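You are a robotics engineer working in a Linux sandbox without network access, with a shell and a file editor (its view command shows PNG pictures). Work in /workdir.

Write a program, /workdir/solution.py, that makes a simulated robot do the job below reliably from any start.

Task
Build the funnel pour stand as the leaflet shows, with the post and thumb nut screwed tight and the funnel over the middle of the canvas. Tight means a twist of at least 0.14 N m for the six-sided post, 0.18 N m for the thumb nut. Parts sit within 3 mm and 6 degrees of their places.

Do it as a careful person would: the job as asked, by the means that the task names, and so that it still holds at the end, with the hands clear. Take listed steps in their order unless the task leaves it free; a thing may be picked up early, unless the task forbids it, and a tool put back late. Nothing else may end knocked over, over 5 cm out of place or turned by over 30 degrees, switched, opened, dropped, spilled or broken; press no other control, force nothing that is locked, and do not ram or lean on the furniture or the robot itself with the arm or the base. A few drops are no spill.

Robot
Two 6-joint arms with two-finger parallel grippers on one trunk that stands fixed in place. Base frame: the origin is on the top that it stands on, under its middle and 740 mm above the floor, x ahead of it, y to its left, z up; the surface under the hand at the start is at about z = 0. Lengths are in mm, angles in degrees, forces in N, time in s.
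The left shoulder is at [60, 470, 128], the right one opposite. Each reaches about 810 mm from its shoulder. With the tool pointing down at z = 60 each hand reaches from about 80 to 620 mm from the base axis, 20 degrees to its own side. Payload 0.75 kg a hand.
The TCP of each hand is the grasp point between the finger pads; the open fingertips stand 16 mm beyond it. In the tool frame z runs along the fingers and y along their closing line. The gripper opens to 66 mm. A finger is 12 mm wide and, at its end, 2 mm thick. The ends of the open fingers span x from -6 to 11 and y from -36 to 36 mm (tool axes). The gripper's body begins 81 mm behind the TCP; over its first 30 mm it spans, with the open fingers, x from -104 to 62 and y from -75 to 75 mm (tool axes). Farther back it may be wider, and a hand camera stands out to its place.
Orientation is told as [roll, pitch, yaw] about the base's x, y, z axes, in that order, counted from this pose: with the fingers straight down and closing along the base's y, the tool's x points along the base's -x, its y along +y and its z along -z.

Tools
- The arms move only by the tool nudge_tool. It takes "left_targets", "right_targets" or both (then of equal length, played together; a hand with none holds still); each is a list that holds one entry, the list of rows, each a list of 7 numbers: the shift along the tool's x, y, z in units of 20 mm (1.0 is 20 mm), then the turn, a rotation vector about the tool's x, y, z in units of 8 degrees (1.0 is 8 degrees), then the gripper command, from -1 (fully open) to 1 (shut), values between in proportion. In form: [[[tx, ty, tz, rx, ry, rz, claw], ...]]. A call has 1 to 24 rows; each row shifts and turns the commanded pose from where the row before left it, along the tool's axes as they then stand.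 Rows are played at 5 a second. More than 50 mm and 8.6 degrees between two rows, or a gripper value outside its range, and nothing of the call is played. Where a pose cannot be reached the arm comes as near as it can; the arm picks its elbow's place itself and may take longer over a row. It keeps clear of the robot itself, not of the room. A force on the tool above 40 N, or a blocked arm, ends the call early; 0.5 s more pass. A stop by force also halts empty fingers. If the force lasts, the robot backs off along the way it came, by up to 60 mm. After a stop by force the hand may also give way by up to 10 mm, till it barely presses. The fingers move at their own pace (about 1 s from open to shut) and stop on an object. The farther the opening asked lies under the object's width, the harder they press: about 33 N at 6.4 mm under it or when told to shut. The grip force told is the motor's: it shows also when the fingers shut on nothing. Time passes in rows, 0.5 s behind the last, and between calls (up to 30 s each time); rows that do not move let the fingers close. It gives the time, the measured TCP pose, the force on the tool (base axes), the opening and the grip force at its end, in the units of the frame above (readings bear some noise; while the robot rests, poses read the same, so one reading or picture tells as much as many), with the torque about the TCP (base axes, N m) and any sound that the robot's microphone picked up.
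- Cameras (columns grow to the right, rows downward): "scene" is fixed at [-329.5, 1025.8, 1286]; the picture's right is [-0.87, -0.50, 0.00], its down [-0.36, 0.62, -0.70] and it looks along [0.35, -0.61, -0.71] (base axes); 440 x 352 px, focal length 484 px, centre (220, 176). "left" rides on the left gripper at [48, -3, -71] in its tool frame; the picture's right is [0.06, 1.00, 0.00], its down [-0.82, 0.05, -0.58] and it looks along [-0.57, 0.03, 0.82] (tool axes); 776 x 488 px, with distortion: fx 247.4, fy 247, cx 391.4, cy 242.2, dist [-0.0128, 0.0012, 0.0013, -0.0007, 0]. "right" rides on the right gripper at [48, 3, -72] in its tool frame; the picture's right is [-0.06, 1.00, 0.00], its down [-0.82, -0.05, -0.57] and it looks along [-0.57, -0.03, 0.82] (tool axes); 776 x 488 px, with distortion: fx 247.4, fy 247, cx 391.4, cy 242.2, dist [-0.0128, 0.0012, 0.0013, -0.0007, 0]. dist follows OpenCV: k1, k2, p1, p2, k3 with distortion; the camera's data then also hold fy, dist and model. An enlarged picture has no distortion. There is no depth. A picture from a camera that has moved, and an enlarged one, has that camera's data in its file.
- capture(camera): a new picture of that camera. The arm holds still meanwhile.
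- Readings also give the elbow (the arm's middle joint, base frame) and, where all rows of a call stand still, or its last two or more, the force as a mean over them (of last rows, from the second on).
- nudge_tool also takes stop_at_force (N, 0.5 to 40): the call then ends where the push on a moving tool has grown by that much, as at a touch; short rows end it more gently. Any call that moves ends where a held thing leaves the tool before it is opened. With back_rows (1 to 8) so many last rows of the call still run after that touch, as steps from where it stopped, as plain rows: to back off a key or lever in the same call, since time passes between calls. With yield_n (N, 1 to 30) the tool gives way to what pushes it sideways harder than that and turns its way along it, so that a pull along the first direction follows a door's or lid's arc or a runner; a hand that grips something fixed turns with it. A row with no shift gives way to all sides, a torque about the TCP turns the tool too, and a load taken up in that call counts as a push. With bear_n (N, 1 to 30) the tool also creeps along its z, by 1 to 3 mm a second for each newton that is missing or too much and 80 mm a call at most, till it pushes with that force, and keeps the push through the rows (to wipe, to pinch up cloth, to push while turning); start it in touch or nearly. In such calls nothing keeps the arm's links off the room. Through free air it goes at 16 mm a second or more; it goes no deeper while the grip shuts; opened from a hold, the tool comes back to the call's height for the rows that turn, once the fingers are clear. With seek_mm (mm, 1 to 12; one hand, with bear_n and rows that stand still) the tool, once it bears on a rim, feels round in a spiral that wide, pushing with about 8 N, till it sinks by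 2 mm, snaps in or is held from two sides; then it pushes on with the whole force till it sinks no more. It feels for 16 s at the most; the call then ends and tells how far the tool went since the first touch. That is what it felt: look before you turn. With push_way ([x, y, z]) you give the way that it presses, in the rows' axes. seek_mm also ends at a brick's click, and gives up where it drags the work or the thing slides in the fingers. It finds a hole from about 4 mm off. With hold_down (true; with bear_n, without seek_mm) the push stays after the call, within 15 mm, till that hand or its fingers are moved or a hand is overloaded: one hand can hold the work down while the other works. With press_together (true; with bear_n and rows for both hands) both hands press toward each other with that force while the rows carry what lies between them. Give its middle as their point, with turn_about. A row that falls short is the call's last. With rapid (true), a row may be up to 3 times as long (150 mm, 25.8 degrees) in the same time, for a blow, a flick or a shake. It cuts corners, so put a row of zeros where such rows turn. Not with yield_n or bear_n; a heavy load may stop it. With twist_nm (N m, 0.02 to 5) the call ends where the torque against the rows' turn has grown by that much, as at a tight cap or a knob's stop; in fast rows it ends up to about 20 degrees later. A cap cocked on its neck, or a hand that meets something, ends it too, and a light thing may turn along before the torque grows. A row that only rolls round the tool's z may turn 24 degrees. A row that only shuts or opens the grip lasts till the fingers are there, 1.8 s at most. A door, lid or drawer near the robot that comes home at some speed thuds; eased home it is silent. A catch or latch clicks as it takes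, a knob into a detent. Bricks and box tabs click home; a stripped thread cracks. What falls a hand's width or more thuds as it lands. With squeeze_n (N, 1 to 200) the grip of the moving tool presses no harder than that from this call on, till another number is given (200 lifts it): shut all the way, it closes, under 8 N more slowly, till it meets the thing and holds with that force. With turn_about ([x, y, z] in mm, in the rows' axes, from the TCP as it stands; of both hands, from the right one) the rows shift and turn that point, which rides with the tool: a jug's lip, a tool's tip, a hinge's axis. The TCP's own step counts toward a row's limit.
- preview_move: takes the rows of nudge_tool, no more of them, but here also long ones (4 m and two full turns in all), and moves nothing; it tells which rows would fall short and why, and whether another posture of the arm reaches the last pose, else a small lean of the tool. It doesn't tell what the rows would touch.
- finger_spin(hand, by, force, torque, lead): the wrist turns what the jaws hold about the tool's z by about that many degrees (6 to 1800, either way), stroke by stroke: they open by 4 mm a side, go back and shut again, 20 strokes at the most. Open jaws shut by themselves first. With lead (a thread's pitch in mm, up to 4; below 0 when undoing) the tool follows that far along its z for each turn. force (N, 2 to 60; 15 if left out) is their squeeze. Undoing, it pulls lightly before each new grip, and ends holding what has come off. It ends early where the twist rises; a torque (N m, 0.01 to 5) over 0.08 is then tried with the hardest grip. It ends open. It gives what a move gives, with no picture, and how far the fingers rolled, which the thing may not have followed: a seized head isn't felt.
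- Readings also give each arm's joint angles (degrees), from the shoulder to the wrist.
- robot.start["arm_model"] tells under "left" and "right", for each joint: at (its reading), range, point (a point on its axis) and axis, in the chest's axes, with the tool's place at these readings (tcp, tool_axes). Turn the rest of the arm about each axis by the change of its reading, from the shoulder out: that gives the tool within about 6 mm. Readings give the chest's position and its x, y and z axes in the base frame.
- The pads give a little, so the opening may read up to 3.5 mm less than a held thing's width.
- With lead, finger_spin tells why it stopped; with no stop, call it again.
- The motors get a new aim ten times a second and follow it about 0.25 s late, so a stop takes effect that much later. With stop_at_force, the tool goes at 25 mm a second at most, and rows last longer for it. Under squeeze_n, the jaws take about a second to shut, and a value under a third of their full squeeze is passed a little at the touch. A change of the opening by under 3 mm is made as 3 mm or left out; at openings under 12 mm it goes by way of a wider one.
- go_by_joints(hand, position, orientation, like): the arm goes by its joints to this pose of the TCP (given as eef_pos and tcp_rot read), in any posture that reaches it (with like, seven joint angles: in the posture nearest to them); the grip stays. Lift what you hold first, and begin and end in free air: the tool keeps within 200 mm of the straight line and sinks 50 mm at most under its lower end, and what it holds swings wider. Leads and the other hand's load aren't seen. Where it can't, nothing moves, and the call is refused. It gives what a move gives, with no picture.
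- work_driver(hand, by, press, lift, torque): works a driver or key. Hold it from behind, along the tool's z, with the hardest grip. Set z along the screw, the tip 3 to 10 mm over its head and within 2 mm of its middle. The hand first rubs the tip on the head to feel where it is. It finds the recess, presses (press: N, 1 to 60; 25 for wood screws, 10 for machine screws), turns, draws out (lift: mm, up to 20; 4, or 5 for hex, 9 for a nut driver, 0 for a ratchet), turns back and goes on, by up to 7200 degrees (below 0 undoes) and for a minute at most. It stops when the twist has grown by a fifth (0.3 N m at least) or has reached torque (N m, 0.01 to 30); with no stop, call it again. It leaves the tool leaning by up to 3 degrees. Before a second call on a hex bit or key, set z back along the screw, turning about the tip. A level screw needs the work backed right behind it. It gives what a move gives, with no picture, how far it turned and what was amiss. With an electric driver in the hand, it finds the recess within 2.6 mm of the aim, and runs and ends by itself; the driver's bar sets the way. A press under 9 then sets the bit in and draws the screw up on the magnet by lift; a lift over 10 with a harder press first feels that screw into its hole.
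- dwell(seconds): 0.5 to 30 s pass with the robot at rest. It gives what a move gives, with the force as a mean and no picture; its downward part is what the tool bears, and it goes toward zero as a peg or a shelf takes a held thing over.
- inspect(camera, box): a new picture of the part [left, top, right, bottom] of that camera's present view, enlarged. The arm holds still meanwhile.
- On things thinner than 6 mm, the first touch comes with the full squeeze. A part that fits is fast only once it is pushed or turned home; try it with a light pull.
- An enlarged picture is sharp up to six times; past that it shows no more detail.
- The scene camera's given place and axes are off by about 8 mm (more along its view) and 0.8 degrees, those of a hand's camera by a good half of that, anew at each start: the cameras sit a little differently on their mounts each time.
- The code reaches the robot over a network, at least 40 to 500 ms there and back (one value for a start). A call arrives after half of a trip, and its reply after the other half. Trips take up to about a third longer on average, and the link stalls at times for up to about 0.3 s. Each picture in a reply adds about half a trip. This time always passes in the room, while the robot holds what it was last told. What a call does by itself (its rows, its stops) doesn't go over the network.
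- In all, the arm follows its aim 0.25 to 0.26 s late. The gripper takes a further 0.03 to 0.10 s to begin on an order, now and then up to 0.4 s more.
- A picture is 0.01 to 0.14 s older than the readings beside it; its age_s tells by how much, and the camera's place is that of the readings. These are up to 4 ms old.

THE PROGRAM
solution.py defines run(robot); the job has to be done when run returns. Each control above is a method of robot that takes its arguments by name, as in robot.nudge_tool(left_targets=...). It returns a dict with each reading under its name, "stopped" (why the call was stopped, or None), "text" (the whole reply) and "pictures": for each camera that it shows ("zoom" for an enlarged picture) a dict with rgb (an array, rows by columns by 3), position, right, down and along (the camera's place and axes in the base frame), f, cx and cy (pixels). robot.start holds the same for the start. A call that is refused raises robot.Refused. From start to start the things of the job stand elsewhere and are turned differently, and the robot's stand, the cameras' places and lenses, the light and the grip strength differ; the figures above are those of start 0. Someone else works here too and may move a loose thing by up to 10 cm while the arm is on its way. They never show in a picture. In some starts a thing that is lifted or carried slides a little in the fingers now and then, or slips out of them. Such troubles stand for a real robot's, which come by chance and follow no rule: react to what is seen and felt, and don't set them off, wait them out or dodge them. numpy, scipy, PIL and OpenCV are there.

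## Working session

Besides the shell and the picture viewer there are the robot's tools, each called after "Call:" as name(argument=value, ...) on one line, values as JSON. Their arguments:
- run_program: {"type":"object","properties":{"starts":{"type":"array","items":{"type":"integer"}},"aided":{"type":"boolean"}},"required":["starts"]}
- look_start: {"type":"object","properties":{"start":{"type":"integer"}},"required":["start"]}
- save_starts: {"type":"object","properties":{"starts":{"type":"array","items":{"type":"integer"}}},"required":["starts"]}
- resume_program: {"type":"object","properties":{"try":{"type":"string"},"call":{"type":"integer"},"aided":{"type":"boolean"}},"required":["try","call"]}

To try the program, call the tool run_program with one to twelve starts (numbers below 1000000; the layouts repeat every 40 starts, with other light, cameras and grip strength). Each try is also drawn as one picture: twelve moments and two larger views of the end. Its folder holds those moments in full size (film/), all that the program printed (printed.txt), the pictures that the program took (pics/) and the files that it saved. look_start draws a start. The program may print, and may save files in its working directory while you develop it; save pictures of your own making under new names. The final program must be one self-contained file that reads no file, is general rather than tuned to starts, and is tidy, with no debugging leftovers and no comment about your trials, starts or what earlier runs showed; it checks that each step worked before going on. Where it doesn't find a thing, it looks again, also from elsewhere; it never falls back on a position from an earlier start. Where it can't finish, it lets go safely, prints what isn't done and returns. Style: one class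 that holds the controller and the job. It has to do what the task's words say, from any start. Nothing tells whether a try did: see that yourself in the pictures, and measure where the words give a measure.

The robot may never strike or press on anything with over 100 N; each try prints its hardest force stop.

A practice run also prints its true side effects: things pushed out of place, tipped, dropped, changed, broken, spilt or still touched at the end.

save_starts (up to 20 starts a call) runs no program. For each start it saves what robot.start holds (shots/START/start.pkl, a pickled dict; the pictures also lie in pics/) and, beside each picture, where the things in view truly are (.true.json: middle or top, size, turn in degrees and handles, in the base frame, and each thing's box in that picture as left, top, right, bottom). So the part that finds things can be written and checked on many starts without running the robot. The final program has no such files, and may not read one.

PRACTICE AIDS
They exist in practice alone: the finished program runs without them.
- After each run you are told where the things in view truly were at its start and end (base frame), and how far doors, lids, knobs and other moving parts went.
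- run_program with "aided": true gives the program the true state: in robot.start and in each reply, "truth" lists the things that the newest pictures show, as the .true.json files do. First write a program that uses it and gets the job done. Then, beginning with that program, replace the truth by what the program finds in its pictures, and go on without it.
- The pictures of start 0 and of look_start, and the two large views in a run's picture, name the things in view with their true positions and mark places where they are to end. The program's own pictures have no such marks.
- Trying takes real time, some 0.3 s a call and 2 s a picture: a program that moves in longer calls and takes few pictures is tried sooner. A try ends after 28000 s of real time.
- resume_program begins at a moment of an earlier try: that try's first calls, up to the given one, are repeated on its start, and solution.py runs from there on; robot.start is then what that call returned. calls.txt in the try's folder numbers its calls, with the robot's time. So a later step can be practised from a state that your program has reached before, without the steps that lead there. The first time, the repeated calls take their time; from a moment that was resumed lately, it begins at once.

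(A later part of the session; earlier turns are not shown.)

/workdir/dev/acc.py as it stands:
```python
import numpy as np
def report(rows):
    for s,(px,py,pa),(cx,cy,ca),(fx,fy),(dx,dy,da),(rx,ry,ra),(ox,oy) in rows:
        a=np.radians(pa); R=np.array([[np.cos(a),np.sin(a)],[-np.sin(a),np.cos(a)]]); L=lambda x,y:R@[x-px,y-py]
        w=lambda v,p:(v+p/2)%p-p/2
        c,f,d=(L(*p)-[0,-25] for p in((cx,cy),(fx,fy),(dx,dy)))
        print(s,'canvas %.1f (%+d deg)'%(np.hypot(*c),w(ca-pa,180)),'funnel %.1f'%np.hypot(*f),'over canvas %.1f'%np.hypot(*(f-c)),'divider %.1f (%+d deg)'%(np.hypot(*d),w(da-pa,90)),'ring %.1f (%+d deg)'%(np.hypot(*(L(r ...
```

Call:
run_program(starts=[280,283,286,291,295,298,302,305,309,313,317,324])

```text
start 280: the program ran to its end; ended at 1680 s after 804 calls; force stops 0; side effects: none; picture: runs/050_start280/film.png
truly, at the start (base frame, mm): drip pan middle [212.0, 6.0, 11.0], turned -179.0 degrees; canvas riser middle [376.0, 340.0, 21.0], turned 59.0 degrees; canvas riser middle [341.0, 199.0, 21.0], turned -122.0 degrees; canvas riser middle [411.0, 261.0, 21.0], turned -42.0 degrees; canvas riser middle [231.0, 174.0, 21.0], turned -126.0 degrees; small canvas middle [274.0, 267.0, 49.0], turned -90.0 degrees; spacer sleeve middle [428.0, -219.0, 31.0], turned 15.0 degrees; ring arm middle [284.0, -293.0, 16.0], turned 175.0 degrees; pouring funnel middle [411.0, -123.0, 23.0], turned -41.0 degrees; funnel divider middle [273.0, -154.0, 28.0], turned -146.0 degrees; six-sided post middle [405.0, -335.0, 82.0], turned 90.0 degrees; thumb nut middle [193.0, -189.0, 14.0], turned -64.0 degrees; funnel board middle [315.0, -255.0, 31.0], turned -90.0 degrees; riser board middle [314.0, 267.0, 21.0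], turned -90.0 degrees; funnel stand leaflet middle [575.0, -2.0, 133.0], turned -91.0 degrees; red painting t-shirt middle [256.0, -529.0, 35.0], its own corners (two of the hem, then the upper outer ends) [[197.0, -553.0, 1.0], [247.0, -506.0, 1.0], [362.0, -539.0, 1.0], [281.0, -568.0, 1.0]], the middle of its top edge [272.0, -550.0, 77.0], 17% lying open
truly, at the end (base frame, mm): drip pan middle [212.0, 6.0, 11.0], turned -179.0 degrees; canvas riser middle [152.0, -6.0, 23.0], turned 133.0 degrees; canvas riser middle [151.0, 65.0, 23.0], turned -23.0 degrees; canvas riser middle [273.0, -4.0, 23.0], turned 132.0 degrees; small canvas middle [211.0, 30.0, 46.0], turned 1.0 degrees; spacer sleeve middle [214.0, -74.0, 101.0], turned -73.0 degrees; ring arm middle [212.0, -14.0, 136.0], turned -179.0 degrees; pouring funnel middle [212.0, 31.0, 121.0], turned 173.0 degrees; funnel divider middle [212.0, 31.0, 158.0], turned 91.0 degrees; six-sided post middle [214.0, -74.0, 84.0], turned -149.0 degrees; thumb nut middle [214.0, -74.0, 154.0], turned -92.0 degrees; riser board middle [314.0, 266.0, 21.0], turned -90.0 degrees; red painting t-shirt middle [256.0, -529.0, 35.0], its own corners (two of the hem, then the upper outer ends) [[197.0, -553.0, 1.0], [247.0, -506.0, 1.0], [362.0, -539.0, 1.0], [281.0, -568.0, 1.0]], the middle of its top edge [272.0, -550.0, 77.0], 17% lying open; funnel board middle [313.0, -255.0, 31.0], turned -91.0 degrees; yellow towel middle [285.0, 536.0, 22.0], its own corners [[229.0, 581.0, 1.0], [191.0, 496.0, 28.0], [217.0, 469.0, 1.0], [424.0, 474.0, 3.0]], 28% lying open
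The stand is built.

start 283: the program ran to its end; ended at 1708 s after 977 calls; force stops 0; side effects: none; picture: runs/050_start283/film.png
truly, at the start (base frame, mm): drip pan middle [335.0, 10.0, 11.0], turned -94.0 degrees; canvas riser middle [269.0, 182.0, 21.0], turned -5.0 degrees; canvas riser middle [412.0, 331.0, 21.0], turned 8.0 degrees; canvas riser middle [372.0, 223.0, 21.0], turned 61.0 degrees; canvas riser middle [402.0, 168.0, 21.0], turned 78.0 degrees; small canvas middle [302.0, 276.0, 49.0], turned -92.0 degrees; spacer sleeve middle [352.0, -173.0, 31.0], turned 50.0 degrees; ring arm middle [305.0, -344.0, 16.0], turned -83.0 degrees; pouring funnel middle [446.0, -153.0, 23.0], turned -58.0 degrees; funnel divider middle [348.0, -258.0, 28.0], turned -75.0 degrees; six-sided post middle [405.0, -335.0, 82.0], turned 90.0 degrees; thumb nut middle [153.0, -287.0, 8.0], turned 111.0 degrees; funnel board middle [315.0, -255.0, 31.0], turned -90.0 degrees; riser board middle [342.0, 275.0, 21.0], turned -92.0 degrees; funnel stand leaflet middle [592.0, 25.0, 133.0], turned -91.0 degrees; red painting t-shirt middle [256.0, -529.0, 35.0], its own corners (two of the hem, then the upper outer ends) [[196.0, -553.0, 1.0], [247.0, -506.0, 1.0], [362.0, -540.0, 1.0], [280.0, -568.0, 1.0]], the middle of its top edge [272.0, -550.0, 77.0], 17% lying open
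truly, at the end (base frame, mm): drip pan middle [199.0, -18.0, 11.0], turned -93.0 degrees; canvas riser middle [135.0, -76.0, 23.0], turned 163.0 degrees; canvas riser middle [212.0, 41.0, 23.0], turned 113.0 degrees; canvas riser middle [141.0, 44.0, 23.0], turned 160.0 degrees; canvas riser middle [206.0, -78.0, 23.0], turned -110.0 degrees; small canvas middle [174.0, -17.0, 46.0], turned 88.0 degrees; spacer sleeve middle [279.0, -22.0, 101.0], turned 148.0 degrees; ring arm middle [219.0, -19.0, 136.0], turned -94.0 degrees; pouring funnel middle [175.0, -17.0, 121.0], turned 87.0 degrees; funnel divider middle [175.0, -16.0, 158.0], turned 177.0 degrees; six-sided post middle [279.0, -23.0, 84.0], turned 42.0 degrees; thumb nut middle [279.0, -23.0, 154.0], turned -126.0 degrees; riser board middle [342.0, 275.0, 21.0], turned -92.0 degrees; red painting t-shirt middle [256.0, -529.0, 35.0], its own corners (two of the hem, then the upper outer ends) [[196.0, -553.0, 1.0], [247.0, -506.0, 1.0], [362.0, -540.0, 1.0], [280.0, -568.0, 1.0]], the middle of its top edge [272.0, -550.0, 77.0], 17% lying open; funnel board middle [313.0, -255.0, 31.0], turned -91.0 degrees; yellow towel middle [285.0, 536.0, 22.0], its own corners [[229.0, 580.0, 1.0], [191.0, 496.0, 28.0], [217.0, 469.0, 1.0], [425.0, 474.0, 3.0]], 28% lying open
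The stand is built.

start 286: the program ran to its end; ended at 1693 s after 914 calls; force stops 0; side effects: none; picture: runs/050_start286/film.png
truly, at the start (base frame, mm): drip pan middle [374.0, -48.0, 11.0], turned -84.0 degrees; canvas riser middle [455.0, 344.0, 19.0], turned -81.0 degrees; canvas riser middle [247.0, 129.0, 21.0], turned 42.0 degrees; canvas riser middle [439.0, 257.0, 21.0], turned 7.0 degrees; canvas riser middle [367.0, 121.0, 21.0], turned -130.0 degrees; small canvas middle [325.0, 225.0, 49.0], turned -90.0 degrees; spacer sleeve middle [515.0, -211.0, 9.0], turned 91.0 degrees; ring arm middle [338.0, -353.0, 16.0], turned 76.0 degrees; pouring funnel middle [440.0, -245.0, 49.0], turned 90.0 degrees; funnel divider middle [370.0, -219.0, 28.0], turned -9.0 degrees; six-sided post middle [455.0, -385.0, 82.0], turned 90.0 degrees; thumb nut middle [193.0, -267.0, 8.0], turned 7.0 degrees; riser board middle [365.0, 225.0, 21.0], turned -90.0 degrees; funnel board middle [365.0, -305.0, 31.0], turned -90.0 degrees; funnel stand leaflet middle [635.0, -76.0, 133.0], turned -88.0 degrees; yellow towel middle [335.0, 486.0, 22.0], its own corners [[279.0, 531.0, 1.0], [241.0, 446.0, 28.0], [267.0, 419.0, 1.0], [474.0, 424.0, 3.0]], 28% lying open
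truly, at the end (base frame, mm): drip pan middle [209.0, -23.0, 11.0], turned -102.0 degrees; canvas riser middle [207.0, -85.0, 23.0], turned 102.0 degrees; canvas riser middle [137.0, -71.0, 23.0], turned 42.0 degrees; small canvas middle [185.0, -19.0, 46.0], turned 79.0 degrees; spacer sleeve middle [287.0, -40.0, 101.0], turned 25.0 degrees; ring arm middle [228.0, -28.0, 136.0], turned -101.0 degrees; pouring funnel middle [185.0, -20.0, 121.0], turned -136.0 degrees; funnel divider middle [185.0, -19.0, 158.0], turned 169.0 degrees; six-sided post middle [287.0, -40.0, 84.0], turned -87.0 degrees; thumb nut middle [287.0, -40.0, 154.0], turned 103.0 degrees; yellow towel middle [335.0, 486.0, 22.0], its own corners [[279.0, 531.0, 1.0], [241.0, 446.0, 28.0], [267.0, 419.0, 1.0], [474.0, 424.0, 3.0]], 28% lying open; funnel board middle [364.0, -305.0, 31.0], turned -90.0 degrees; riser board middle [365.0, 225.0, 21.0], turned -90.0 degrees; red painting t-shirt middle [306.0, -579.0, 35.0], its own corners (two of the hem, then the upper outer ends) [[247.0, -603.0, 1.0], [297.0, -556.0, 1.0], [412.0, -589.0, 1.0], [331.0, -618.0, 1.0]], the middle of its top edge [322.0, -600.0, 77.0], 17% lying open
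The stand is built.

start 291: the program ran to its end; ended at 1863 s after 974 calls; force stops 0; side effects: none; picture: runs/050_start291/film.png
truly, at the start (base frame, mm): drip pan middle [306.0, 15.0, 11.0], turned -97.0 degrees; canvas riser middle [451.0, 393.0, 21.0], turned -143.0 degrees; canvas riser middle [464.0, 308.0, 21.0], turned 131.0 degrees; canvas riser middle [420.0, 204.0, 21.0], turned -171.0 degrees; canvas riser middle [406.0, 246.0, 21.0], turned -70.0 degrees; small canvas middle [333.0, 277.0, 49.0], turned -84.0 degrees; spacer sleeve middle [521.0, -332.0, 9.0], turned 88.0 degrees; ring arm middle [346.0, -323.0, 16.0], turned -149.0 degrees; pouring funnel middle [497.0, -228.0, 37.0], turned 4.0 degrees; funnel divider middle [372.0, -165.0, 28.0], turned -64.0 degrees; six-sided post middle [455.0, -335.0, 82.0], turned 90.0 degrees; thumb nut middle [198.0, -229.0, 8.0], turned 43.0 degrees; funnel board middle [365.0, -255.0, 31.0], turned -90.0 degrees; riser board middle [373.0, 281.0, 21.0], turned -84.0 degrees; funnel stand leaflet middle [626.0, 29.0, 133.0], turned -90.0 degrees; red painting t-shirt middle [306.0, -529.0, 35.0], its own corners (two of the hem, then the upper outer ends) [[247.0, -553.0, 1.0], [297.0, -506.0, 1.0], [412.0, -539.0, 1.0], [331.0, -568.0, 1.0]], the middle of its top edge [322.0, -550.0, 77.0], 17% lying open
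truly, at the end (base frame, mm): drip pan middle [215.0, -12.0, 11.0], turned -98.0 degrees; canvas riser middle [218.0, -73.0, 23.0], turned 45.0 degrees; canvas riser middle [235.0, 46.0, 23.0], turned -137.0 degrees; canvas riser middle [164.0, 56.0, 23.0], turned 146.0 degrees; canvas riser middle [146.0, -62.0, 23.0], turned 7.0 degrees; small canvas middle [190.0, -9.0, 46.0], turned 81.0 degrees; spacer sleeve middle [295.0, -23.0, 101.0], turned 134.0 degrees; ring arm middle [235.0, -16.0, 136.0], turned -97.0 degrees; pouring funnel middle [191.0, -9.0, 121.0], turned 65.0 degrees; funnel divider middle [190.0, -9.0, 159.0], turned -9.0 degrees; six-sided post middle [294.0, -23.0, 84.0], turned -142.0 degrees; thumb nut middle [294.0, -23.0, 154.0], turned 0.0 degrees; riser board middle [373.0, 281.0, 21.0], turned -84.0 degrees; red painting t-shirt middle [306.0, -529.0, 35.0], its own corners (two of the hem, then the upper outer ends) [[247.0, -553.0, 1.0], [297.0, -506.0, 1.0], [412.0, -539.0, 1.0], [331.0, -568.0, 1.0]], the middle of its top edge [322.0, -550.0, 77.0], 17% lying open; funnel board middle [363.0, -255.0, 31.0], turned -91.0 degrees; yellow towel middle [335.0, 536.0, 22.0], its own corners [[279.0, 581.0, 1.0], [241.0, 496.0, 28.0], [267.0, 469.0, 1.0], [474.0, 474.0, 3.0]], 28% lying open
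Setback: the divider has moved
The stand is built.

start 295: the program ran to its end; ended at 1480 s after 873 calls; force stops 0; side effects: none; picture: runs/050_start295/film.png
truly, at the start (base frame, mm): drip pan middle [301.0, 17.0, 11.0], turned -93.0 degrees; canvas riser middle [404.0, 406.0, 15.0], turned 123.0 degrees; canvas riser middle [405.0, 304.0, 21.0], turned 90.0 degrees; canvas riser middle [405.0, 246.0, 21.0], turned 90.0 degrees; canvas riser middle [250.0, 166.0, 21.0], turned 175.0 degrees; small canvas middle [275.0, 275.0, 49.0], turned -90.0 degrees; spacer sleeve middle [468.0, -313.0, 9.0], turned -100.0 degrees; ring arm middle [285.0, -300.0, 16.0], turned -90.0 degrees; pouring funnel middle [390.0, -195.0, 49.0], turned 90.0 degrees; funnel divider middle [203.0, -137.0, 26.0], turned 113.0 degrees; six-sided post middle [405.0, -335.0, 82.0], turned 90.0 degrees; thumb nut middle [202.0, -240.0, 14.0], turned -174.0 degrees; funnel board middle [315.0, -255.0, 31.0], turned -90.0 degrees; riser board middle [315.0, 275.0, 21.0], turned -90.0 degrees; funnel stand leaflet middle [571.0, 11.0, 133.0], turned -86.0 degrees; red painting t-shirt middle [256.0, -529.0, 35.0], its own corners (two of the hem, then the upper outer ends) [[197.0, -553.0, 1.0], [247.0, -506.0, 1.0], [362.0, -539.0, 1.0], [281.0, -568.0, 1.0]], the middle of its top edge [272.0, -550.0, 77.0], 17% lying open
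truly, at the end (base frame, mm): drip pan middle [221.0, 13.0, 11.0], turned -110.0 degrees; canvas riser middle [185.0, 89.0, 23.0], turned -57.0 degrees; canvas riser middle [252.0, 65.0, 23.0], turned -41.0 degrees; canvas riser middle [212.0, -48.0, 23.0], turned -75.0 degrees; canvas riser middle [144.0, -24.0, 23.0], turned 1.0 degrees; small canvas middle [197.0, 21.0, 46.0], turned 70.0 degrees; spacer sleeve middle [297.0, -14.0, 101.0], turned -41.0 degrees; ring arm middle [240.0, 5.0, 136.0], turned -109.0 degrees; pouring funnel middle [198.0, 19.0, 121.0], turned -153.0 degrees; funnel divider middle [197.0, 19.0, 159.0], turned 160.0 degrees; six-sided post middle [297.0, -14.0, 84.0], turned -33.0 degrees; thumb nut middle [297.0, -14.0, 154.0], turned -144.0 degrees; riser board middle [315.0, 275.0, 21.0], turned -90.0 degrees; red painting t-shirt middle [256.0, -529.0, 35.0], its own corners (two of the hem, then the upper outer ends) [[197.0, -553.0, 1.0], [247.0, -506.0, 1.0], [362.0, -539.0, 1.0], [281.0, -568.0, 1.0]], the middle of its top edge [272.0, -550.0, 77.0], 17% lying open; funnel board middle [312.0, -256.0, 31.0], turned -91.0 degrees; yellow towel middle [285.0, 536.0, 22.0], its own corners [[229.0, 581.0, 1.0], [191.0, 496.0, 28.0], [217.0, 469.0, 1.0], [424.0, 474.0, 3.0]], 28% lying open
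The stand is built.

start 298: the program ran to its end; ended at 1853 s after 1026 calls; force stops 0; side effects: none; picture: runs/050_start298/film.png
truly, at the start (base frame, mm): drip pan middle [230.0, 9.0, 11.0], turned 13.0 degrees; canvas riser middle [405.0, 362.0, 21.0], turned 90.0 degrees; canvas riser middle [206.0, 189.0, 21.0], turned -36.0 degrees; canvas riser middle [379.0, 262.0, 21.0], turned 55.0 degrees; canvas riser middle [396.0, 193.0, 21.0], turned 63.0 degrees; small canvas middle [275.0, 275.0, 49.0], turned -90.0 degrees; spacer sleeve middle [466.0, -284.0, 25.0], turned 35.0 degrees; ring arm middle [275.0, -322.0, 16.0], turned -54.0 degrees; pouring funnel middle [386.0, -110.0, 20.0], turned 33.0 degrees; funnel divider middle [305.0, -195.0, 28.0], turned 110.0 degrees; six-sided post middle [405.0, -335.0, 82.0], turned 90.0 degrees; thumb nut middle [184.0, -217.0, 11.0], turned -115.0 degrees; riser board middle [315.0, 275.0, 21.0], turned -90.0 degrees; funnel board middle [315.0, -255.0, 31.0], turned -90.0 degrees; funnel stand leaflet middle [591.0, 7.0, 133.0], turned -88.0 degrees; red painting t-shirt middle [256.0, -529.0, 35.0], its own corners (two of the hem, then the upper outer ends) [[196.0, -553.0, 1.0], [247.0, -506.0, 1.0], [362.0, -540.0, 1.0], [280.0, -568.0, 1.0]], the middle of its top edge [272.0, -550.0, 77.0], 17% lying open
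truly, at the end (base frame, mm): drip pan middle [199.0, -28.0, 11.0], turned 13.0 degrees; canvas riser middle [138.0, -30.0, 23.0], turned 94.0 degrees; canvas riser middle [271.0, -75.0, 23.0], turned -148.0 degrees; canvas riser middle [153.0, -101.0, 23.0], turned 87.0 degrees; canvas riser middle [255.0, -5.0, 23.0], turned -69.0 degrees; small canvas middle [204.0, -54.0, 46.0], turned 13.0 degrees; spacer sleeve middle [181.0, 50.0, 101.0], turned 168.0 degrees; ring arm middle [195.0, -9.0, 136.0], turned 13.0 degrees; pouring funnel middle [204.0, -53.0, 121.0], turned -2.0 degrees; funnel divider middle [204.0, -53.0, 159.0], turned -168.0 degrees; six-sided post middle [181.0, 50.0, 84.0], turned 163.0 degrees; thumb nut middle [181.0, 50.0, 154.0], turned -172.0 degrees; riser board middle [316.0, 273.0, 21.0], turned -90.0 degrees; red painting t-shirt middle [256.0, -529.0, 35.0], its own corners (two of the hem, then the upper outer ends) [[196.0, -553.0, 1.0], [247.0, -506.0, 1.0], [362.0, -540.0, 1.0], [280.0, -568.0, 1.0]], the middle of its top edge [272.0, -550.0, 77.0], 17% lying open; funnel board middle [313.0, -256.0, 31.0], turned -91.0 degrees; yellow towel middle [285.0, 536.0, 22.0], its own corners [[229.0, 580.0, 1.0], [191.0, 496.0, 28.0], [217.0, 469.0, 1.0], [425.0, 474.0, 3.0]], 28% lying open
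Setback: the right hand lost its hold
Setback: something is in the left hand's way
The stand is built.

start 302: the program ran to its end; ended at 1569 s after 897 calls; force stops 0; side effects: none; picture: runs/050_start302/film.png
truly, at the start (base frame, mm): drip pan middle [293.0, -42.0, 11.0], turned -88.0 degrees; canvas riser middle [350.0, 108.0, 19.0], turned 37.0 degrees; canvas riser middle [402.0, 305.0, 21.0], turned 65.0 degrees; canvas riser middle [273.0, 125.0, 21.0], turned -71.0 degrees; canvas riser middle [364.0, 198.0, 21.0], turned 77.0 degrees; small canvas middle [284.0, 221.0, 49.0], turned -85.0 degrees; spacer sleeve middle [484.0, -400.0, 9.0], turned -88.0 degrees; ring arm middle [285.0, -350.0, 16.0], turned -90.0 degrees; pouring funnel middle [455.0, -271.0, 22.0], turned -56.0 degrees; funnel divider middle [334.0, -252.0, 28.0], turned 114.0 degrees; six-sided post middle [405.0, -385.0, 82.0], turned 90.0 degrees; thumb nut middle [146.0, -278.0, 8.0], turned -18.0 degrees; riser board middle [324.0, 225.0, 21.0], turned -85.0 degrees; funnel board middle [315.0, -305.0, 31.0], turned -90.0 degrees; funnel stand leaflet middle [597.0, -40.0, 133.0], turned -89.0 degrees; red painting t-shirt middle [256.0, -579.0, 35.0], its own corners (two of the hem, then the upper outer ends) [[196.0, -603.0, 1.0], [247.0, -556.0, 1.0], [362.0, -590.0, 1.0], [280.0, -618.0, 1.0]], the middle of its top edge [272.0, -600.0, 77.0], 17% lying open
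truly, at the end (base frame, mm): drip pan middle [212.0, -19.0, 11.0], turned -103.0 degrees; canvas riser middle [210.0, -80.0, 23.0], turned 47.0 degrees; canvas riser middle [237.0, 37.0, 23.0], turned -85.0 degrees; canvas riser middle [140.0, -64.0, 23.0], turned 111.0 degrees; canvas riser middle [166.0, 53.0, 23.0], turned 178.0 degrees; small canvas middle [189.0, -14.0, 46.0], turned 77.0 degrees; spacer sleeve middle [290.0, -37.0, 101.0], turned 39.0 degrees; ring arm middle [232.0, -24.0, 136.0], turned -103.0 degrees; pouring funnel middle [188.0, -14.0, 121.0], turned -13.0 degrees; funnel divider middle [188.0, -15.0, 158.0], turned 167.0 degrees; six-sided post middle [290.0, -37.0, 84.0], turned 33.0 degrees; thumb nut middle [290.0, -37.0, 154.0], turned -166.0 degrees; funnel board middle [313.0, -305.0, 31.0], turned -91.0 degrees; yellow towel middle [285.0, 486.0, 22.0], its own corners [[229.0, 530.0, 1.0], [191.0, 446.0, 28.0], [217.0, 419.0, 1.0], [425.0, 424.0, 3.0]], 28% lying open; riser board middle [324.0, 224.0, 21.0], turned -85.0 degrees; red painting t-shirt middle [256.0, -579.0, 35.0], its own corners (two of the hem, then the upper outer ends) [[196.0, -603.0, 1.0], [247.0, -556.0, 1.0], [362.0, -590.0, 1.0], [280.0, -618.0, 1.0]], the middle of its top edge [272.0, -600.0, 77.0], 17% lying open
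Setback: the nut has moved
The stand is built.

start 305: the program ran to its end; ended at 1724 s after 936 calls; force stops 0; side effects: none; picture: runs/050_start305/film.png
truly, at the start (base frame, mm): drip pan middle [360.0, 2.0, 11.0], turned -91.0 degrees; canvas riser middle [448.0, 304.0, 21.0], turned 75.0 degrees; canvas riser middle [352.0, 157.0, 12.0], turned -169.0 degrees; canvas riser middle [464.0, 350.0, 21.0], turned 1.0 degrees; canvas riser middle [427.0, 248.0, 21.0], turned 42.0 degrees; small canvas middle [331.0, 296.0, 49.0], turned -96.0 degrees; spacer sleeve middle [458.0, -285.0, 31.0], turned 90.0 degrees; ring arm middle [337.0, -305.0, 16.0], turned -90.0 degrees; pouring funnel middle [443.0, -200.0, 49.0], turned 90.0 degrees; funnel divider middle [359.0, -159.0, 28.0], turned -100.0 degrees; six-sided post middle [457.0, -340.0, 82.0], turned 90.0 degrees; thumb nut middle [195.0, -186.0, 8.0], turned -62.0 degrees; funnel board middle [368.0, -260.0, 31.0], turned -90.0 degrees; riser board middle [371.0, 291.0, 21.0], turned -96.0 degrees; funnel stand leaflet middle [630.0, 27.0, 133.0], turned -93.0 degrees; red painting t-shirt middle [306.0, -529.0, 35.0], its own corners (two of the hem, then the upper outer ends) [[246.0, -553.0, 1.0], [297.0, -506.0, 1.0], [412.0, -540.0, 1.0], [330.0, -568.0, 1.0]], the middle of its top edge [322.0, -550.0, 77.0], 17% lying open
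truly, at the end (base frame, mm): drip pan middle [187.0, -21.0, 11.0], turned -94.0 degrees; canvas riser middle [131.0, 42.0, 23.0], turned -49.0 degrees; canvas riser middle [203.0, 38.0, 23.0], turned -116.0 degrees; canvas riser middle [123.0, -77.0, 23.0], turned -33.0 degrees; canvas riser middle [195.0, -82.0, 23.0], turned 145.0 degrees; small canvas middle [163.0, -19.0, 46.0], turned 86.0 degrees; spacer sleeve middle [268.0, -26.0, 101.0], turned -131.0 degrees; ring arm middle [207.0, -23.0, 136.0], turned -94.0 degrees; pouring funnel middle [163.0, -20.0, 121.0], turned -39.0 degrees; funnel divider middle [162.0, -20.0, 159.0], turned -2.0 degrees; six-sided post middle [267.0, -26.0, 84.0], turned 161.0 degrees; thumb nut middle [267.0, -26.0, 154.0], turned -110.0 degrees; riser board middle [371.0, 291.0, 21.0], turned -96.0 degrees; red painting t-shirt middle [306.0, -529.0, 35.0], its own corners (two of the hem, then the upper outer ends) [[246.0, -553.0, 1.0], [297.0, -506.0, 1.0], [412.0, -540.0, 1.0], [330.0, -568.0, 1.0]], the middle of its top edge [322.0, -550.0, 77.0], 17% lying open; funnel board middle [364.0, -261.0, 31.0], turned -91.0 degrees; yellow towel middle [335.0, 536.0, 22.0], its own corners [[279.0, 580.0, 1.0], [241.0, 496.0, 28.0], [267.0, 469.0, 1.0], [475.0, 474.0, 3.0]], 28% lying open
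The stand is built.

start 309: the program ran to its end; ended at 1777 s after 958 calls; force stops 0; side effects: none; picture: runs/050_start309/film.png
truly, at the start (base frame, mm): drip pan middle [335.0, -1.0, 11.0], turned -8.0 degrees; canvas riser middle [379.0, 374.0, 21.0], turned -16.0 degrees; canvas riser middle [201.0, 234.0, 21.0], turned 57.0 degrees; canvas riser middle [404.0, 260.0, 21.0], turned 94.0 degrees; canvas riser middle [372.0, 197.0, 21.0], turned -13.0 degrees; small canvas middle [273.0, 279.0, 49.0], turned -86.0 degrees; spacer sleeve middle [464.0, -166.0, 14.0], turned 85.0 degrees; ring arm middle [285.0, -300.0, 16.0], turned -90.0 degrees; pouring funnel middle [390.0, -195.0, 49.0], turned 90.0 degrees; funnel divider middle [299.0, -175.0, 28.0], turned -100.0 degrees; six-sided post middle [405.0, -335.0, 82.0], turned 90.0 degrees; thumb nut middle [229.0, -223.0, 14.0], turned 118.0 degrees; funnel board middle [315.0, -255.0, 31.0], turned -90.0 degrees; riser board middle [312.0, 282.0, 21.0], turned -86.0 degrees; funnel stand leaflet middle [584.0, -31.0, 133.0], turned -90.0 degrees; red painting t-shirt middle [256.0, -529.0, 35.0], its own corners (two of the hem, then the upper outer ends) [[197.0, -553.0, 1.0], [247.0, -506.0, 1.0], [362.0, -539.0, 1.0], [281.0, -568.0, 1.0]], the middle of its top edge [272.0, -550.0, 77.0], 17% lying open
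truly, at the end (base frame, mm): drip pan middle [198.0, -12.0, 11.0], turned 12.0 degrees; canvas riser middle [137.0, -14.0, 23.0], turned 30.0 degrees; canvas riser middle [269.0, -60.0, 23.0], turned -7.0 degrees; canvas riser middle [152.0, -85.0, 23.0], turned -78.0 degrees; small canvas middle [204.0, -36.0, 46.0], turned 11.0 degrees; spacer sleeve middle [181.0, 66.0, 101.0], turned 34.0 degrees; ring arm middle [194.0, 7.0, 136.0], turned 12.0 degrees; pouring funnel middle [204.0, -36.0, 121.0], turned -139.0 degrees; funnel divider middle [203.0, -35.0, 159.0], turned -169.0 degrees; six-sided post middle [182.0, 66.0, 84.0], turned -78.0 degrees; thumb nut middle [182.0, 66.0, 154.0], turned -160.0 degrees; riser board middle [313.0, 279.0, 21.0], turned -85.0 degrees; red painting t-shirt middle [256.0, -529.0, 35.0], its own corners (two of the hem, then the upper outer ends) [[197.0, -553.0, 1.0], [247.0, -506.0, 1.0], [362.0, -539.0, 1.0], [281.0, -568.0, 1.0]], the middle of its top edge [272.0, -550.0, 77.0], 17% lying open; funnel board middle [313.0, -255.0, 31.0], turned -91.0 degrees; yellow towel middle [285.0, 536.0, 22.0], its own corners [[229.0, 581.0, 1.0], [191.0, 496.0, 28.0], [217.0, 469.0, 1.0], [424.0, 474.0, 3.0]], 28% lying open
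The stand is built.

start 313: the program ran to its end; ended at 1965 s after 976 calls; force stops 0; side effects: none; picture: runs/050_start313/film.png
truly, at the start (base frame, mm): drip pan middle [367.0, -38.0, 11.0], turned -91.0 degrees; canvas riser middle [431.0, 319.0, 21.0], turned -95.0 degrees; canvas riser middle [309.0, 127.0, 21.0], turned -41.0 degrees; canvas riser middle [417.0, 188.0, 21.0], turned -16.0 degrees; canvas riser middle [454.0, 237.0, 21.0], turned 2.0 degrees; small canvas middle [325.0, 225.0, 49.0], turned -90.0 degrees; spacer sleeve middle [467.0, -303.0, 31.0], turned 134.0 degrees; ring arm middle [325.0, -359.0, 16.0], turned -113.0 degrees; pouring funnel middle [388.0, -217.0, 43.0], turned -180.0 degrees; funnel divider middle [297.0, -199.0, 28.0], turned 15.0 degrees; six-sided post middle [455.0, -385.0, 82.0], turned 90.0 degrees; thumb nut middle [250.0, -259.0, 14.0], turned -87.0 degrees; riser board middle [365.0, 225.0, 21.0], turned -90.0 degrees; funnel board middle [365.0, -305.0, 31.0], turned -90.0 degrees; funnel stand leaflet middle [634.0, -34.0, 133.0], turned -92.0 degrees; yellow towel middle [335.0, 486.0, 22.0], its own corners [[279.0, 531.0, 1.0], [241.0, 446.0, 28.0], [267.0, 419.0, 1.0], [474.0, 424.0, 3.0]], 28% lying open
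truly, at the end (base frame, mm): drip pan middle [222.0, -19.0, 11.0], turned -110.0 degrees; canvas riser middle [252.0, 34.0, 23.0], turned 168.0 degrees; canvas riser middle [144.0, -55.0, 23.0], turned 157.0 degrees; canvas riser middle [184.0, 58.0, 23.0], turned 82.0 degrees; canvas riser middle [212.0, -80.0, 23.0], turned 179.0 degrees; small canvas middle [197.0, -12.0, 46.0], turned 70.0 degrees; spacer sleeve middle [297.0, -46.0, 101.0], turned 79.0 degrees; ring arm middle [240.0, -25.0, 136.0], turned -110.0 degrees; pouring funnel middle [199.0, -10.0, 121.0], turned 105.0 degrees; funnel divider middle [199.0, -10.0, 159.0], turned -109.0 degrees; six-sided post middle [297.0, -46.0, 84.0], turned -35.0 degrees; thumb nut middle [297.0, -46.0, 154.0], turned 10.0 degrees; yellow towel middle [335.0, 486.0, 22.0], its own corners [[279.0, 531.0, 1.0], [241.0, 446.0, 28.0], [267.0, 419.0, 1.0], [474.0, 424.0, 3.0]], 28% lying open; funnel board middle [364.0, -305.0, 31.0], turned -90.0 degrees; riser board middle [365.0, 225.0, 21.0], turned -90.0 degrees; red painting t-shirt middle [306.0, -579.0, 35.0], its own corners (two of the hem, then the upper outer ends) [[247.0, -603.0, 1.0], [297.0, -556.0, 1.0], [412.0, -589.0, 1.0], [331.0, -618.0, 1.0]], the middle of its top edge [322.0, -600.0, 77.0], 17% lying open
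The stand is built.

start 317: the program ran to its end; ended at 1620 s after 957 calls; force stops 0; side effects: none; picture: runs/050_start317/film.png
truly, at the start (base frame, mm): drip pan middle [347.0, -55.0, 11.0], turned -87.0 degrees; canvas riser middle [448.0, 323.0, 21.0], turned 93.0 degrees; canvas riser middle [432.0, 275.0, 21.0], turned -76.0 degrees; canvas riser middle [429.0, 221.0, 21.0], turned -153.0 degrees; canvas riser middle [399.0, 137.0, 21.0], turned -27.0 degrees; small canvas middle [323.0, 230.0, 49.0], turned -87.0 degrees; spacer sleeve middle [518.0, -236.0, 9.0], turned -98.0 degrees; ring arm middle [324.0, -355.0, 16.0], turned -95.0 degrees; pouring funnel middle [477.0, -339.0, 43.0], turned -141.0 degrees; funnel divider middle [366.0, -277.0, 28.0], turned -119.0 degrees; six-sided post middle [441.0, -402.0, 82.0], turned 85.0 degrees; thumb nut middle [257.0, -278.0, 14.0], turned 99.0 degrees; riser board middle [363.0, 232.0, 21.0], turned -87.0 degrees; funnel board middle [359.0, -313.0, 31.0], turned -95.0 degrees; funnel stand leaflet middle [644.0, -43.0, 133.0], turned -91.0 degrees; red painting t-shirt middle [306.0, -579.0, 35.0], its own corners (two of the hem, then the upper outer ends) [[247.0, -603.0, 1.0], [297.0, -556.0, 1.0], [412.0, -589.0, 1.0], [331.0, -618.0, 1.0]], the middle of its top edge [322.0, -600.0, 77.0], 17% lying open
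truly, at the end (base frame, mm): drip pan middle [225.0, -24.0, 11.0], turned -108.0 degrees; canvas riser middle [217.0, -84.0, 23.0], turned 171.0 degrees; canvas riser middle [148.0, -62.0, 23.0], turned -59.0 degrees; small canvas middle [201.0, -15.0, 46.0], turned -109.0 degrees; spacer sleeve middle [301.0, -49.0, 101.0], turned -117.0 degrees; ring arm middle [244.0, -31.0, 136.0], turned -108.0 degrees; pouring funnel middle [201.0, -16.0, 121.0], turned 23.0 degrees; funnel divider middle [202.0, -16.0, 159.0], turned -18.0 degrees; six-sided post middle [301.0, -49.0, 84.0], turned 42.0 degrees; thumb nut middle [301.0, -49.0, 154.0], turned -37.0 degrees; yellow towel middle [335.0, 486.0, 22.0], its own corners [[279.0, 531.0, 1.0], [241.0, 446.0, 28.0], [267.0, 419.0, 1.0], [474.0, 424.0, 3.0]], 28% lying open; funnel board middle [358.0, -314.0, 31.0], turned -96.0 degrees; riser board middle [363.0, 232.0, 21.0], turned -87.0 degrees; red painting t-shirt middle [306.0, -579.0, 35.0], its own corners (two of the hem, then the upper outer ends) [[247.0, -603.0, 1.0], [297.0, -556.0, 1.0], [412.0, -589.0, 1.0], [331.0, -618.0, 1.0]], the middle of its top edge [322.0, -600.0, 77.0], 17% lying open
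The stand is built.

start 324: the program ran to its end; ended at 1591 s after 889 calls; force stops 0; side effects: none; picture: runs/050_start324/film.png
truly, at the start (base frame, mm): drip pan middle [276.0, 8.0, 11.0], turned 89.0 degrees; canvas riser middle [396.0, 319.0, 21.0], turned 32.0 degrees; canvas riser middle [323.0, 183.0, 21.0], turned 70.0 degrees; canvas riser middle [397.0, 390.0, 21.0], turned 83.0 degrees; canvas riser middle [374.0, 191.0, 21.0], turned 4.0 degrees; small canvas middle [272.0, 294.0, 49.0], turned -93.0 degrees; spacer sleeve middle [349.0, -360.0, 31.0], turned -133.0 degrees; ring arm middle [288.0, -300.0, 16.0], turned -94.0 degrees; pouring funnel middle [408.0, -261.0, 43.0], turned 83.0 degrees; funnel divider middle [265.0, -180.0, 28.0], turned 106.0 degrees; six-sided post middle [405.0, -344.0, 82.0], turned 86.0 degrees; thumb nut middle [138.0, -211.0, 8.0], turned 143.0 degrees; funnel board middle [322.0, -258.0, 31.0], turned -94.0 degrees; funnel stand leaflet middle [579.0, -11.0, 133.0], turned -91.0 degrees; riser board middle [312.0, 292.0, 21.0], turned -93.0 degrees; red painting t-shirt middle [256.0, -529.0, 35.0], its own corners (two of the hem, then the upper outer ends) [[196.0, -553.0, 1.0], [247.0, -506.0, 1.0], [362.0, -540.0, 1.0], [280.0, -568.0, 1.0]], the middle of its top edge [272.0, -550.0, 77.0], 17% lying open
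truly, at the end (base frame, mm): drip pan middle [263.0, 15.0, 11.0], turned 97.0 degrees; canvas riser middle [259.0, -46.0, 23.0], turned 39.0 degrees; canvas riser middle [244.0, 73.0, 23.0], turned 167.0 degrees; canvas riser middle [330.0, -37.0, 23.0], turned 85.0 degrees; small canvas middle [287.0, 18.0, 46.0], turned 96.0 degrees; spacer sleeve middle [183.0, 7.0, 101.0], turned 166.0 degrees; ring arm middle [243.0, 13.0, 136.0], turned 96.0 degrees; pouring funnel middle [286.0, 20.0, 121.0], turned -144.0 degrees; funnel divider middle [286.0, 19.0, 159.0], turned -175.0 degrees; six-sided post middle [183.0, 6.0, 84.0], turned 51.0 degrees; thumb nut middle [183.0, 6.0, 154.0], turned -75.0 degrees; riser board middle [312.0, 292.0, 21.0], turned -93.0 degrees; red painting t-shirt middle [256.0, -529.0, 35.0], its own corners (two of the hem, then the upper outer ends) [[196.0, -553.0, 1.0], [247.0, -506.0, 1.0], [362.0, -540.0, 1.0], [280.0, -568.0, 1.0]], the middle of its top edge [272.0, -550.0, 77.0], 17% lying open; funnel board middle [320.0, -258.0, 31.0], turned -95.0 degrees; yellow towel middle [285.0, 536.0, 22.0], its own corners [[229.0, 580.0, 1.0], [191.0, 496.0, 28.0], [217.0, 469.0, 1.0], [425.0, 474.0, 3.0]], 28% lying open
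The stand is built.
```

```bash
cd /workdir/dev; python3 -c "
from acc import report
report([
(280,(212,6,-179),(211,30,1),(212,31),(212,31,91),(212,-14,-179),(214,-74)),
(283,(199,-18,-93),(174,-17,88),(175,-17),(175,-16,177),(219,-19,-94),(279,-23)),
(286,(209,-23,-102),(185,-19,79),(185,-20),(185,-19,169),(228,-28,-101),(287,-40)),
(291,(215,-12,-98),(190,-9,81),(191,-9),(190,-9,-9),(235,-16,-97),(294,-23)),
(295,(221,13,-110),(197,21,70),(198,19),(197,19,160),(240,5,-109),(297,-14)),
(298,(199,-28,13),(204,-54,13),(204,-53),(204,-53,-168),(195,-9,13),(181,50)),
(302,(212,-19,-103),(189,-14,77),(188,-14),(188,-15,167),(232,-24,-103),(290,-37)),
(305,(187,-21,-94),(163,-19,86),(163,-20),(162,-20,-2),(207,-23,-94),(267,-26)),
(309,(198,-12,12),(204,-36,11),(204,-36),(203,-35,-169),(194,7,12),(182,66)),
(313,(222,-19,-110),(197,-12,70),(199,-10),(199,-10,-109),(240,-25,-110),(297,-46)),
(317,(225,-24,-108),(201,-15,-109),(201,-16),(202,-16,-18),(244,-31,-108),(301,-49)),
(324,(263,15,97),(287,18,96),(286,20),(286,19,-175),(243,13,96),(183,6)),
])"; ls ../runs/050_start313
```

```text
280 canvas 1.1 (+0 deg) funnel 0.4 over canvas 1.4 divider 0.4 (+0 deg) ring 0.3 (+0 deg) post 0.6 div local [-0.4  0. ] canvas local [0.6 1. ]
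283 canvas 0.3 (+1 deg) funnel 1.0 over canvas 1.0 divider 1.2 (+0 deg) ring 0.1 (-1 deg) post 0.8 div local [-0.7  0.9] canvas local [ 0.3 -0. ]
286 canvas 1.3 (+1 deg) funnel 2.2 over canvas 1.0 divider 1.3 (+1 deg) ring 1.0 (+1 deg) post 0.4 div local [1.1 0.7] canvas local [1.1 0.7]
291 canvas 0.5 (-1 deg) funnel 0.9 over canvas 1.0 divider 0.5 (-1 deg) ring 1.2 (+1 deg) post 0.3 div local [ 0.5 -0.2] canvas local [ 0.5 -0.2]
295 canvas 0.7 (+0 deg) funnel 2.6 over canvas 2.2 divider 2.6 (+0 deg) ring 1.2 (+1 deg) post 0.9 div local [2.6 0.4] canvas local [ 0.7 -0.3]
298 canvas 1.8 (+0 deg) funnel 0.9 over canvas 1.0 divider 0.9 (-1 deg) ring 0.7 (+0 deg) post 0.1 div local [-0.8 -0.5] canvas local [-1.  -1.5]
302 canvas 1.5 (+0 deg) funnel 0.7 over canvas 1.0 divider 1.7 (+0 deg) ring 0.7 (+0 deg) post 0.1 div local [1.5 0.7] canvas local [0.3 1.5]
305 canvas 1.0 (+0 deg) funnel 1.2 over canvas 1.0 divider 0.7 (+2 deg) ring 0.6 (+0 deg) post 0.6 div local [ 0.7 -0. ] canvas local [-0.3  0.9]
309 canvas 0.9 (-1 deg) funnel 0.9 over canvas 0.0 divider 1.5 (-1 deg) ring 0.6 (+0 deg) post 0.7 div local [0.1 1.5] canvas local [0.9 0.3]
313 canvas 2.2 (+0 deg) funnel 0.7 over canvas 2.8 divider 0.7 (+1 deg) ring 1.2 (+0 deg) post 0.4 div local [-0.6  0.3] canvas local [ 2.  -0.9]
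317 canvas 1.3 (-1 deg) funnel 0.4 over canvas 1.0 divider 0.8 (+0 deg) ring 0.8 (+0 deg) post 0.3 div local [-0.5  0.7] canvas local [-1.1 -0.6]
324 canvas 0.8 (-1 deg) funnel 2.7 over canvas 2.2 divider 2.0 (-2 deg) ring 0.5 (-1 deg) post 1.0 div local [1.2 1.7] canvas local [0.1 0.8]
calls.txt
film
film.png
pics
printed.txt
solution.py
```

View /workdir/runs/050_start298/film.png

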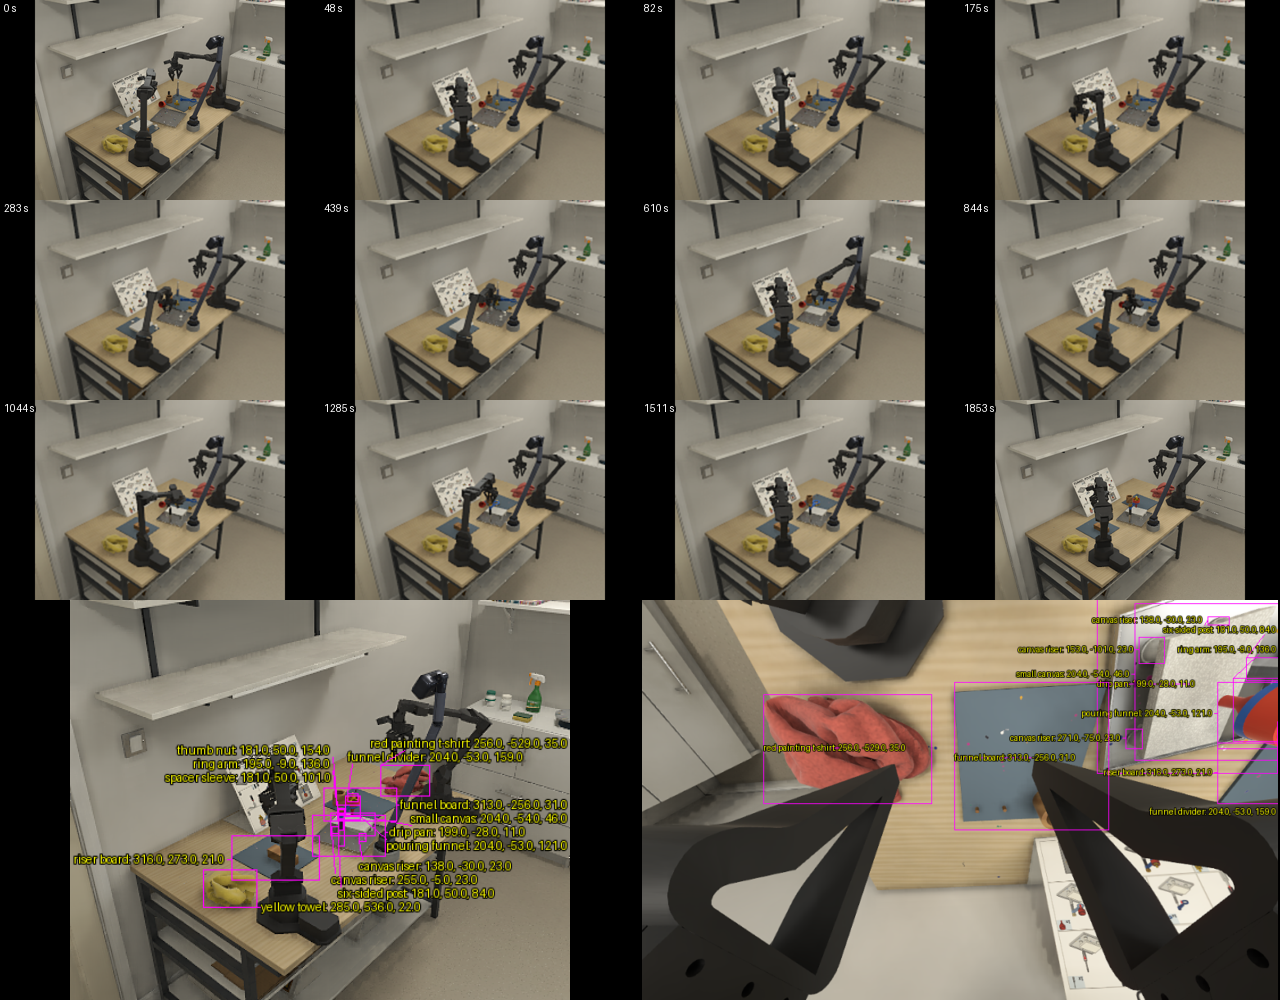

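```bash
cd /workdir; ls runs/050_start298/pics | tail -5; grep -n "" runs/050_start298/calls.txt | grep -i -E "left the|stopp|force" | head
```

```text
995_zoom.png
998_right.json
998_right.png
999_zoom.json
999_zoom.png
```

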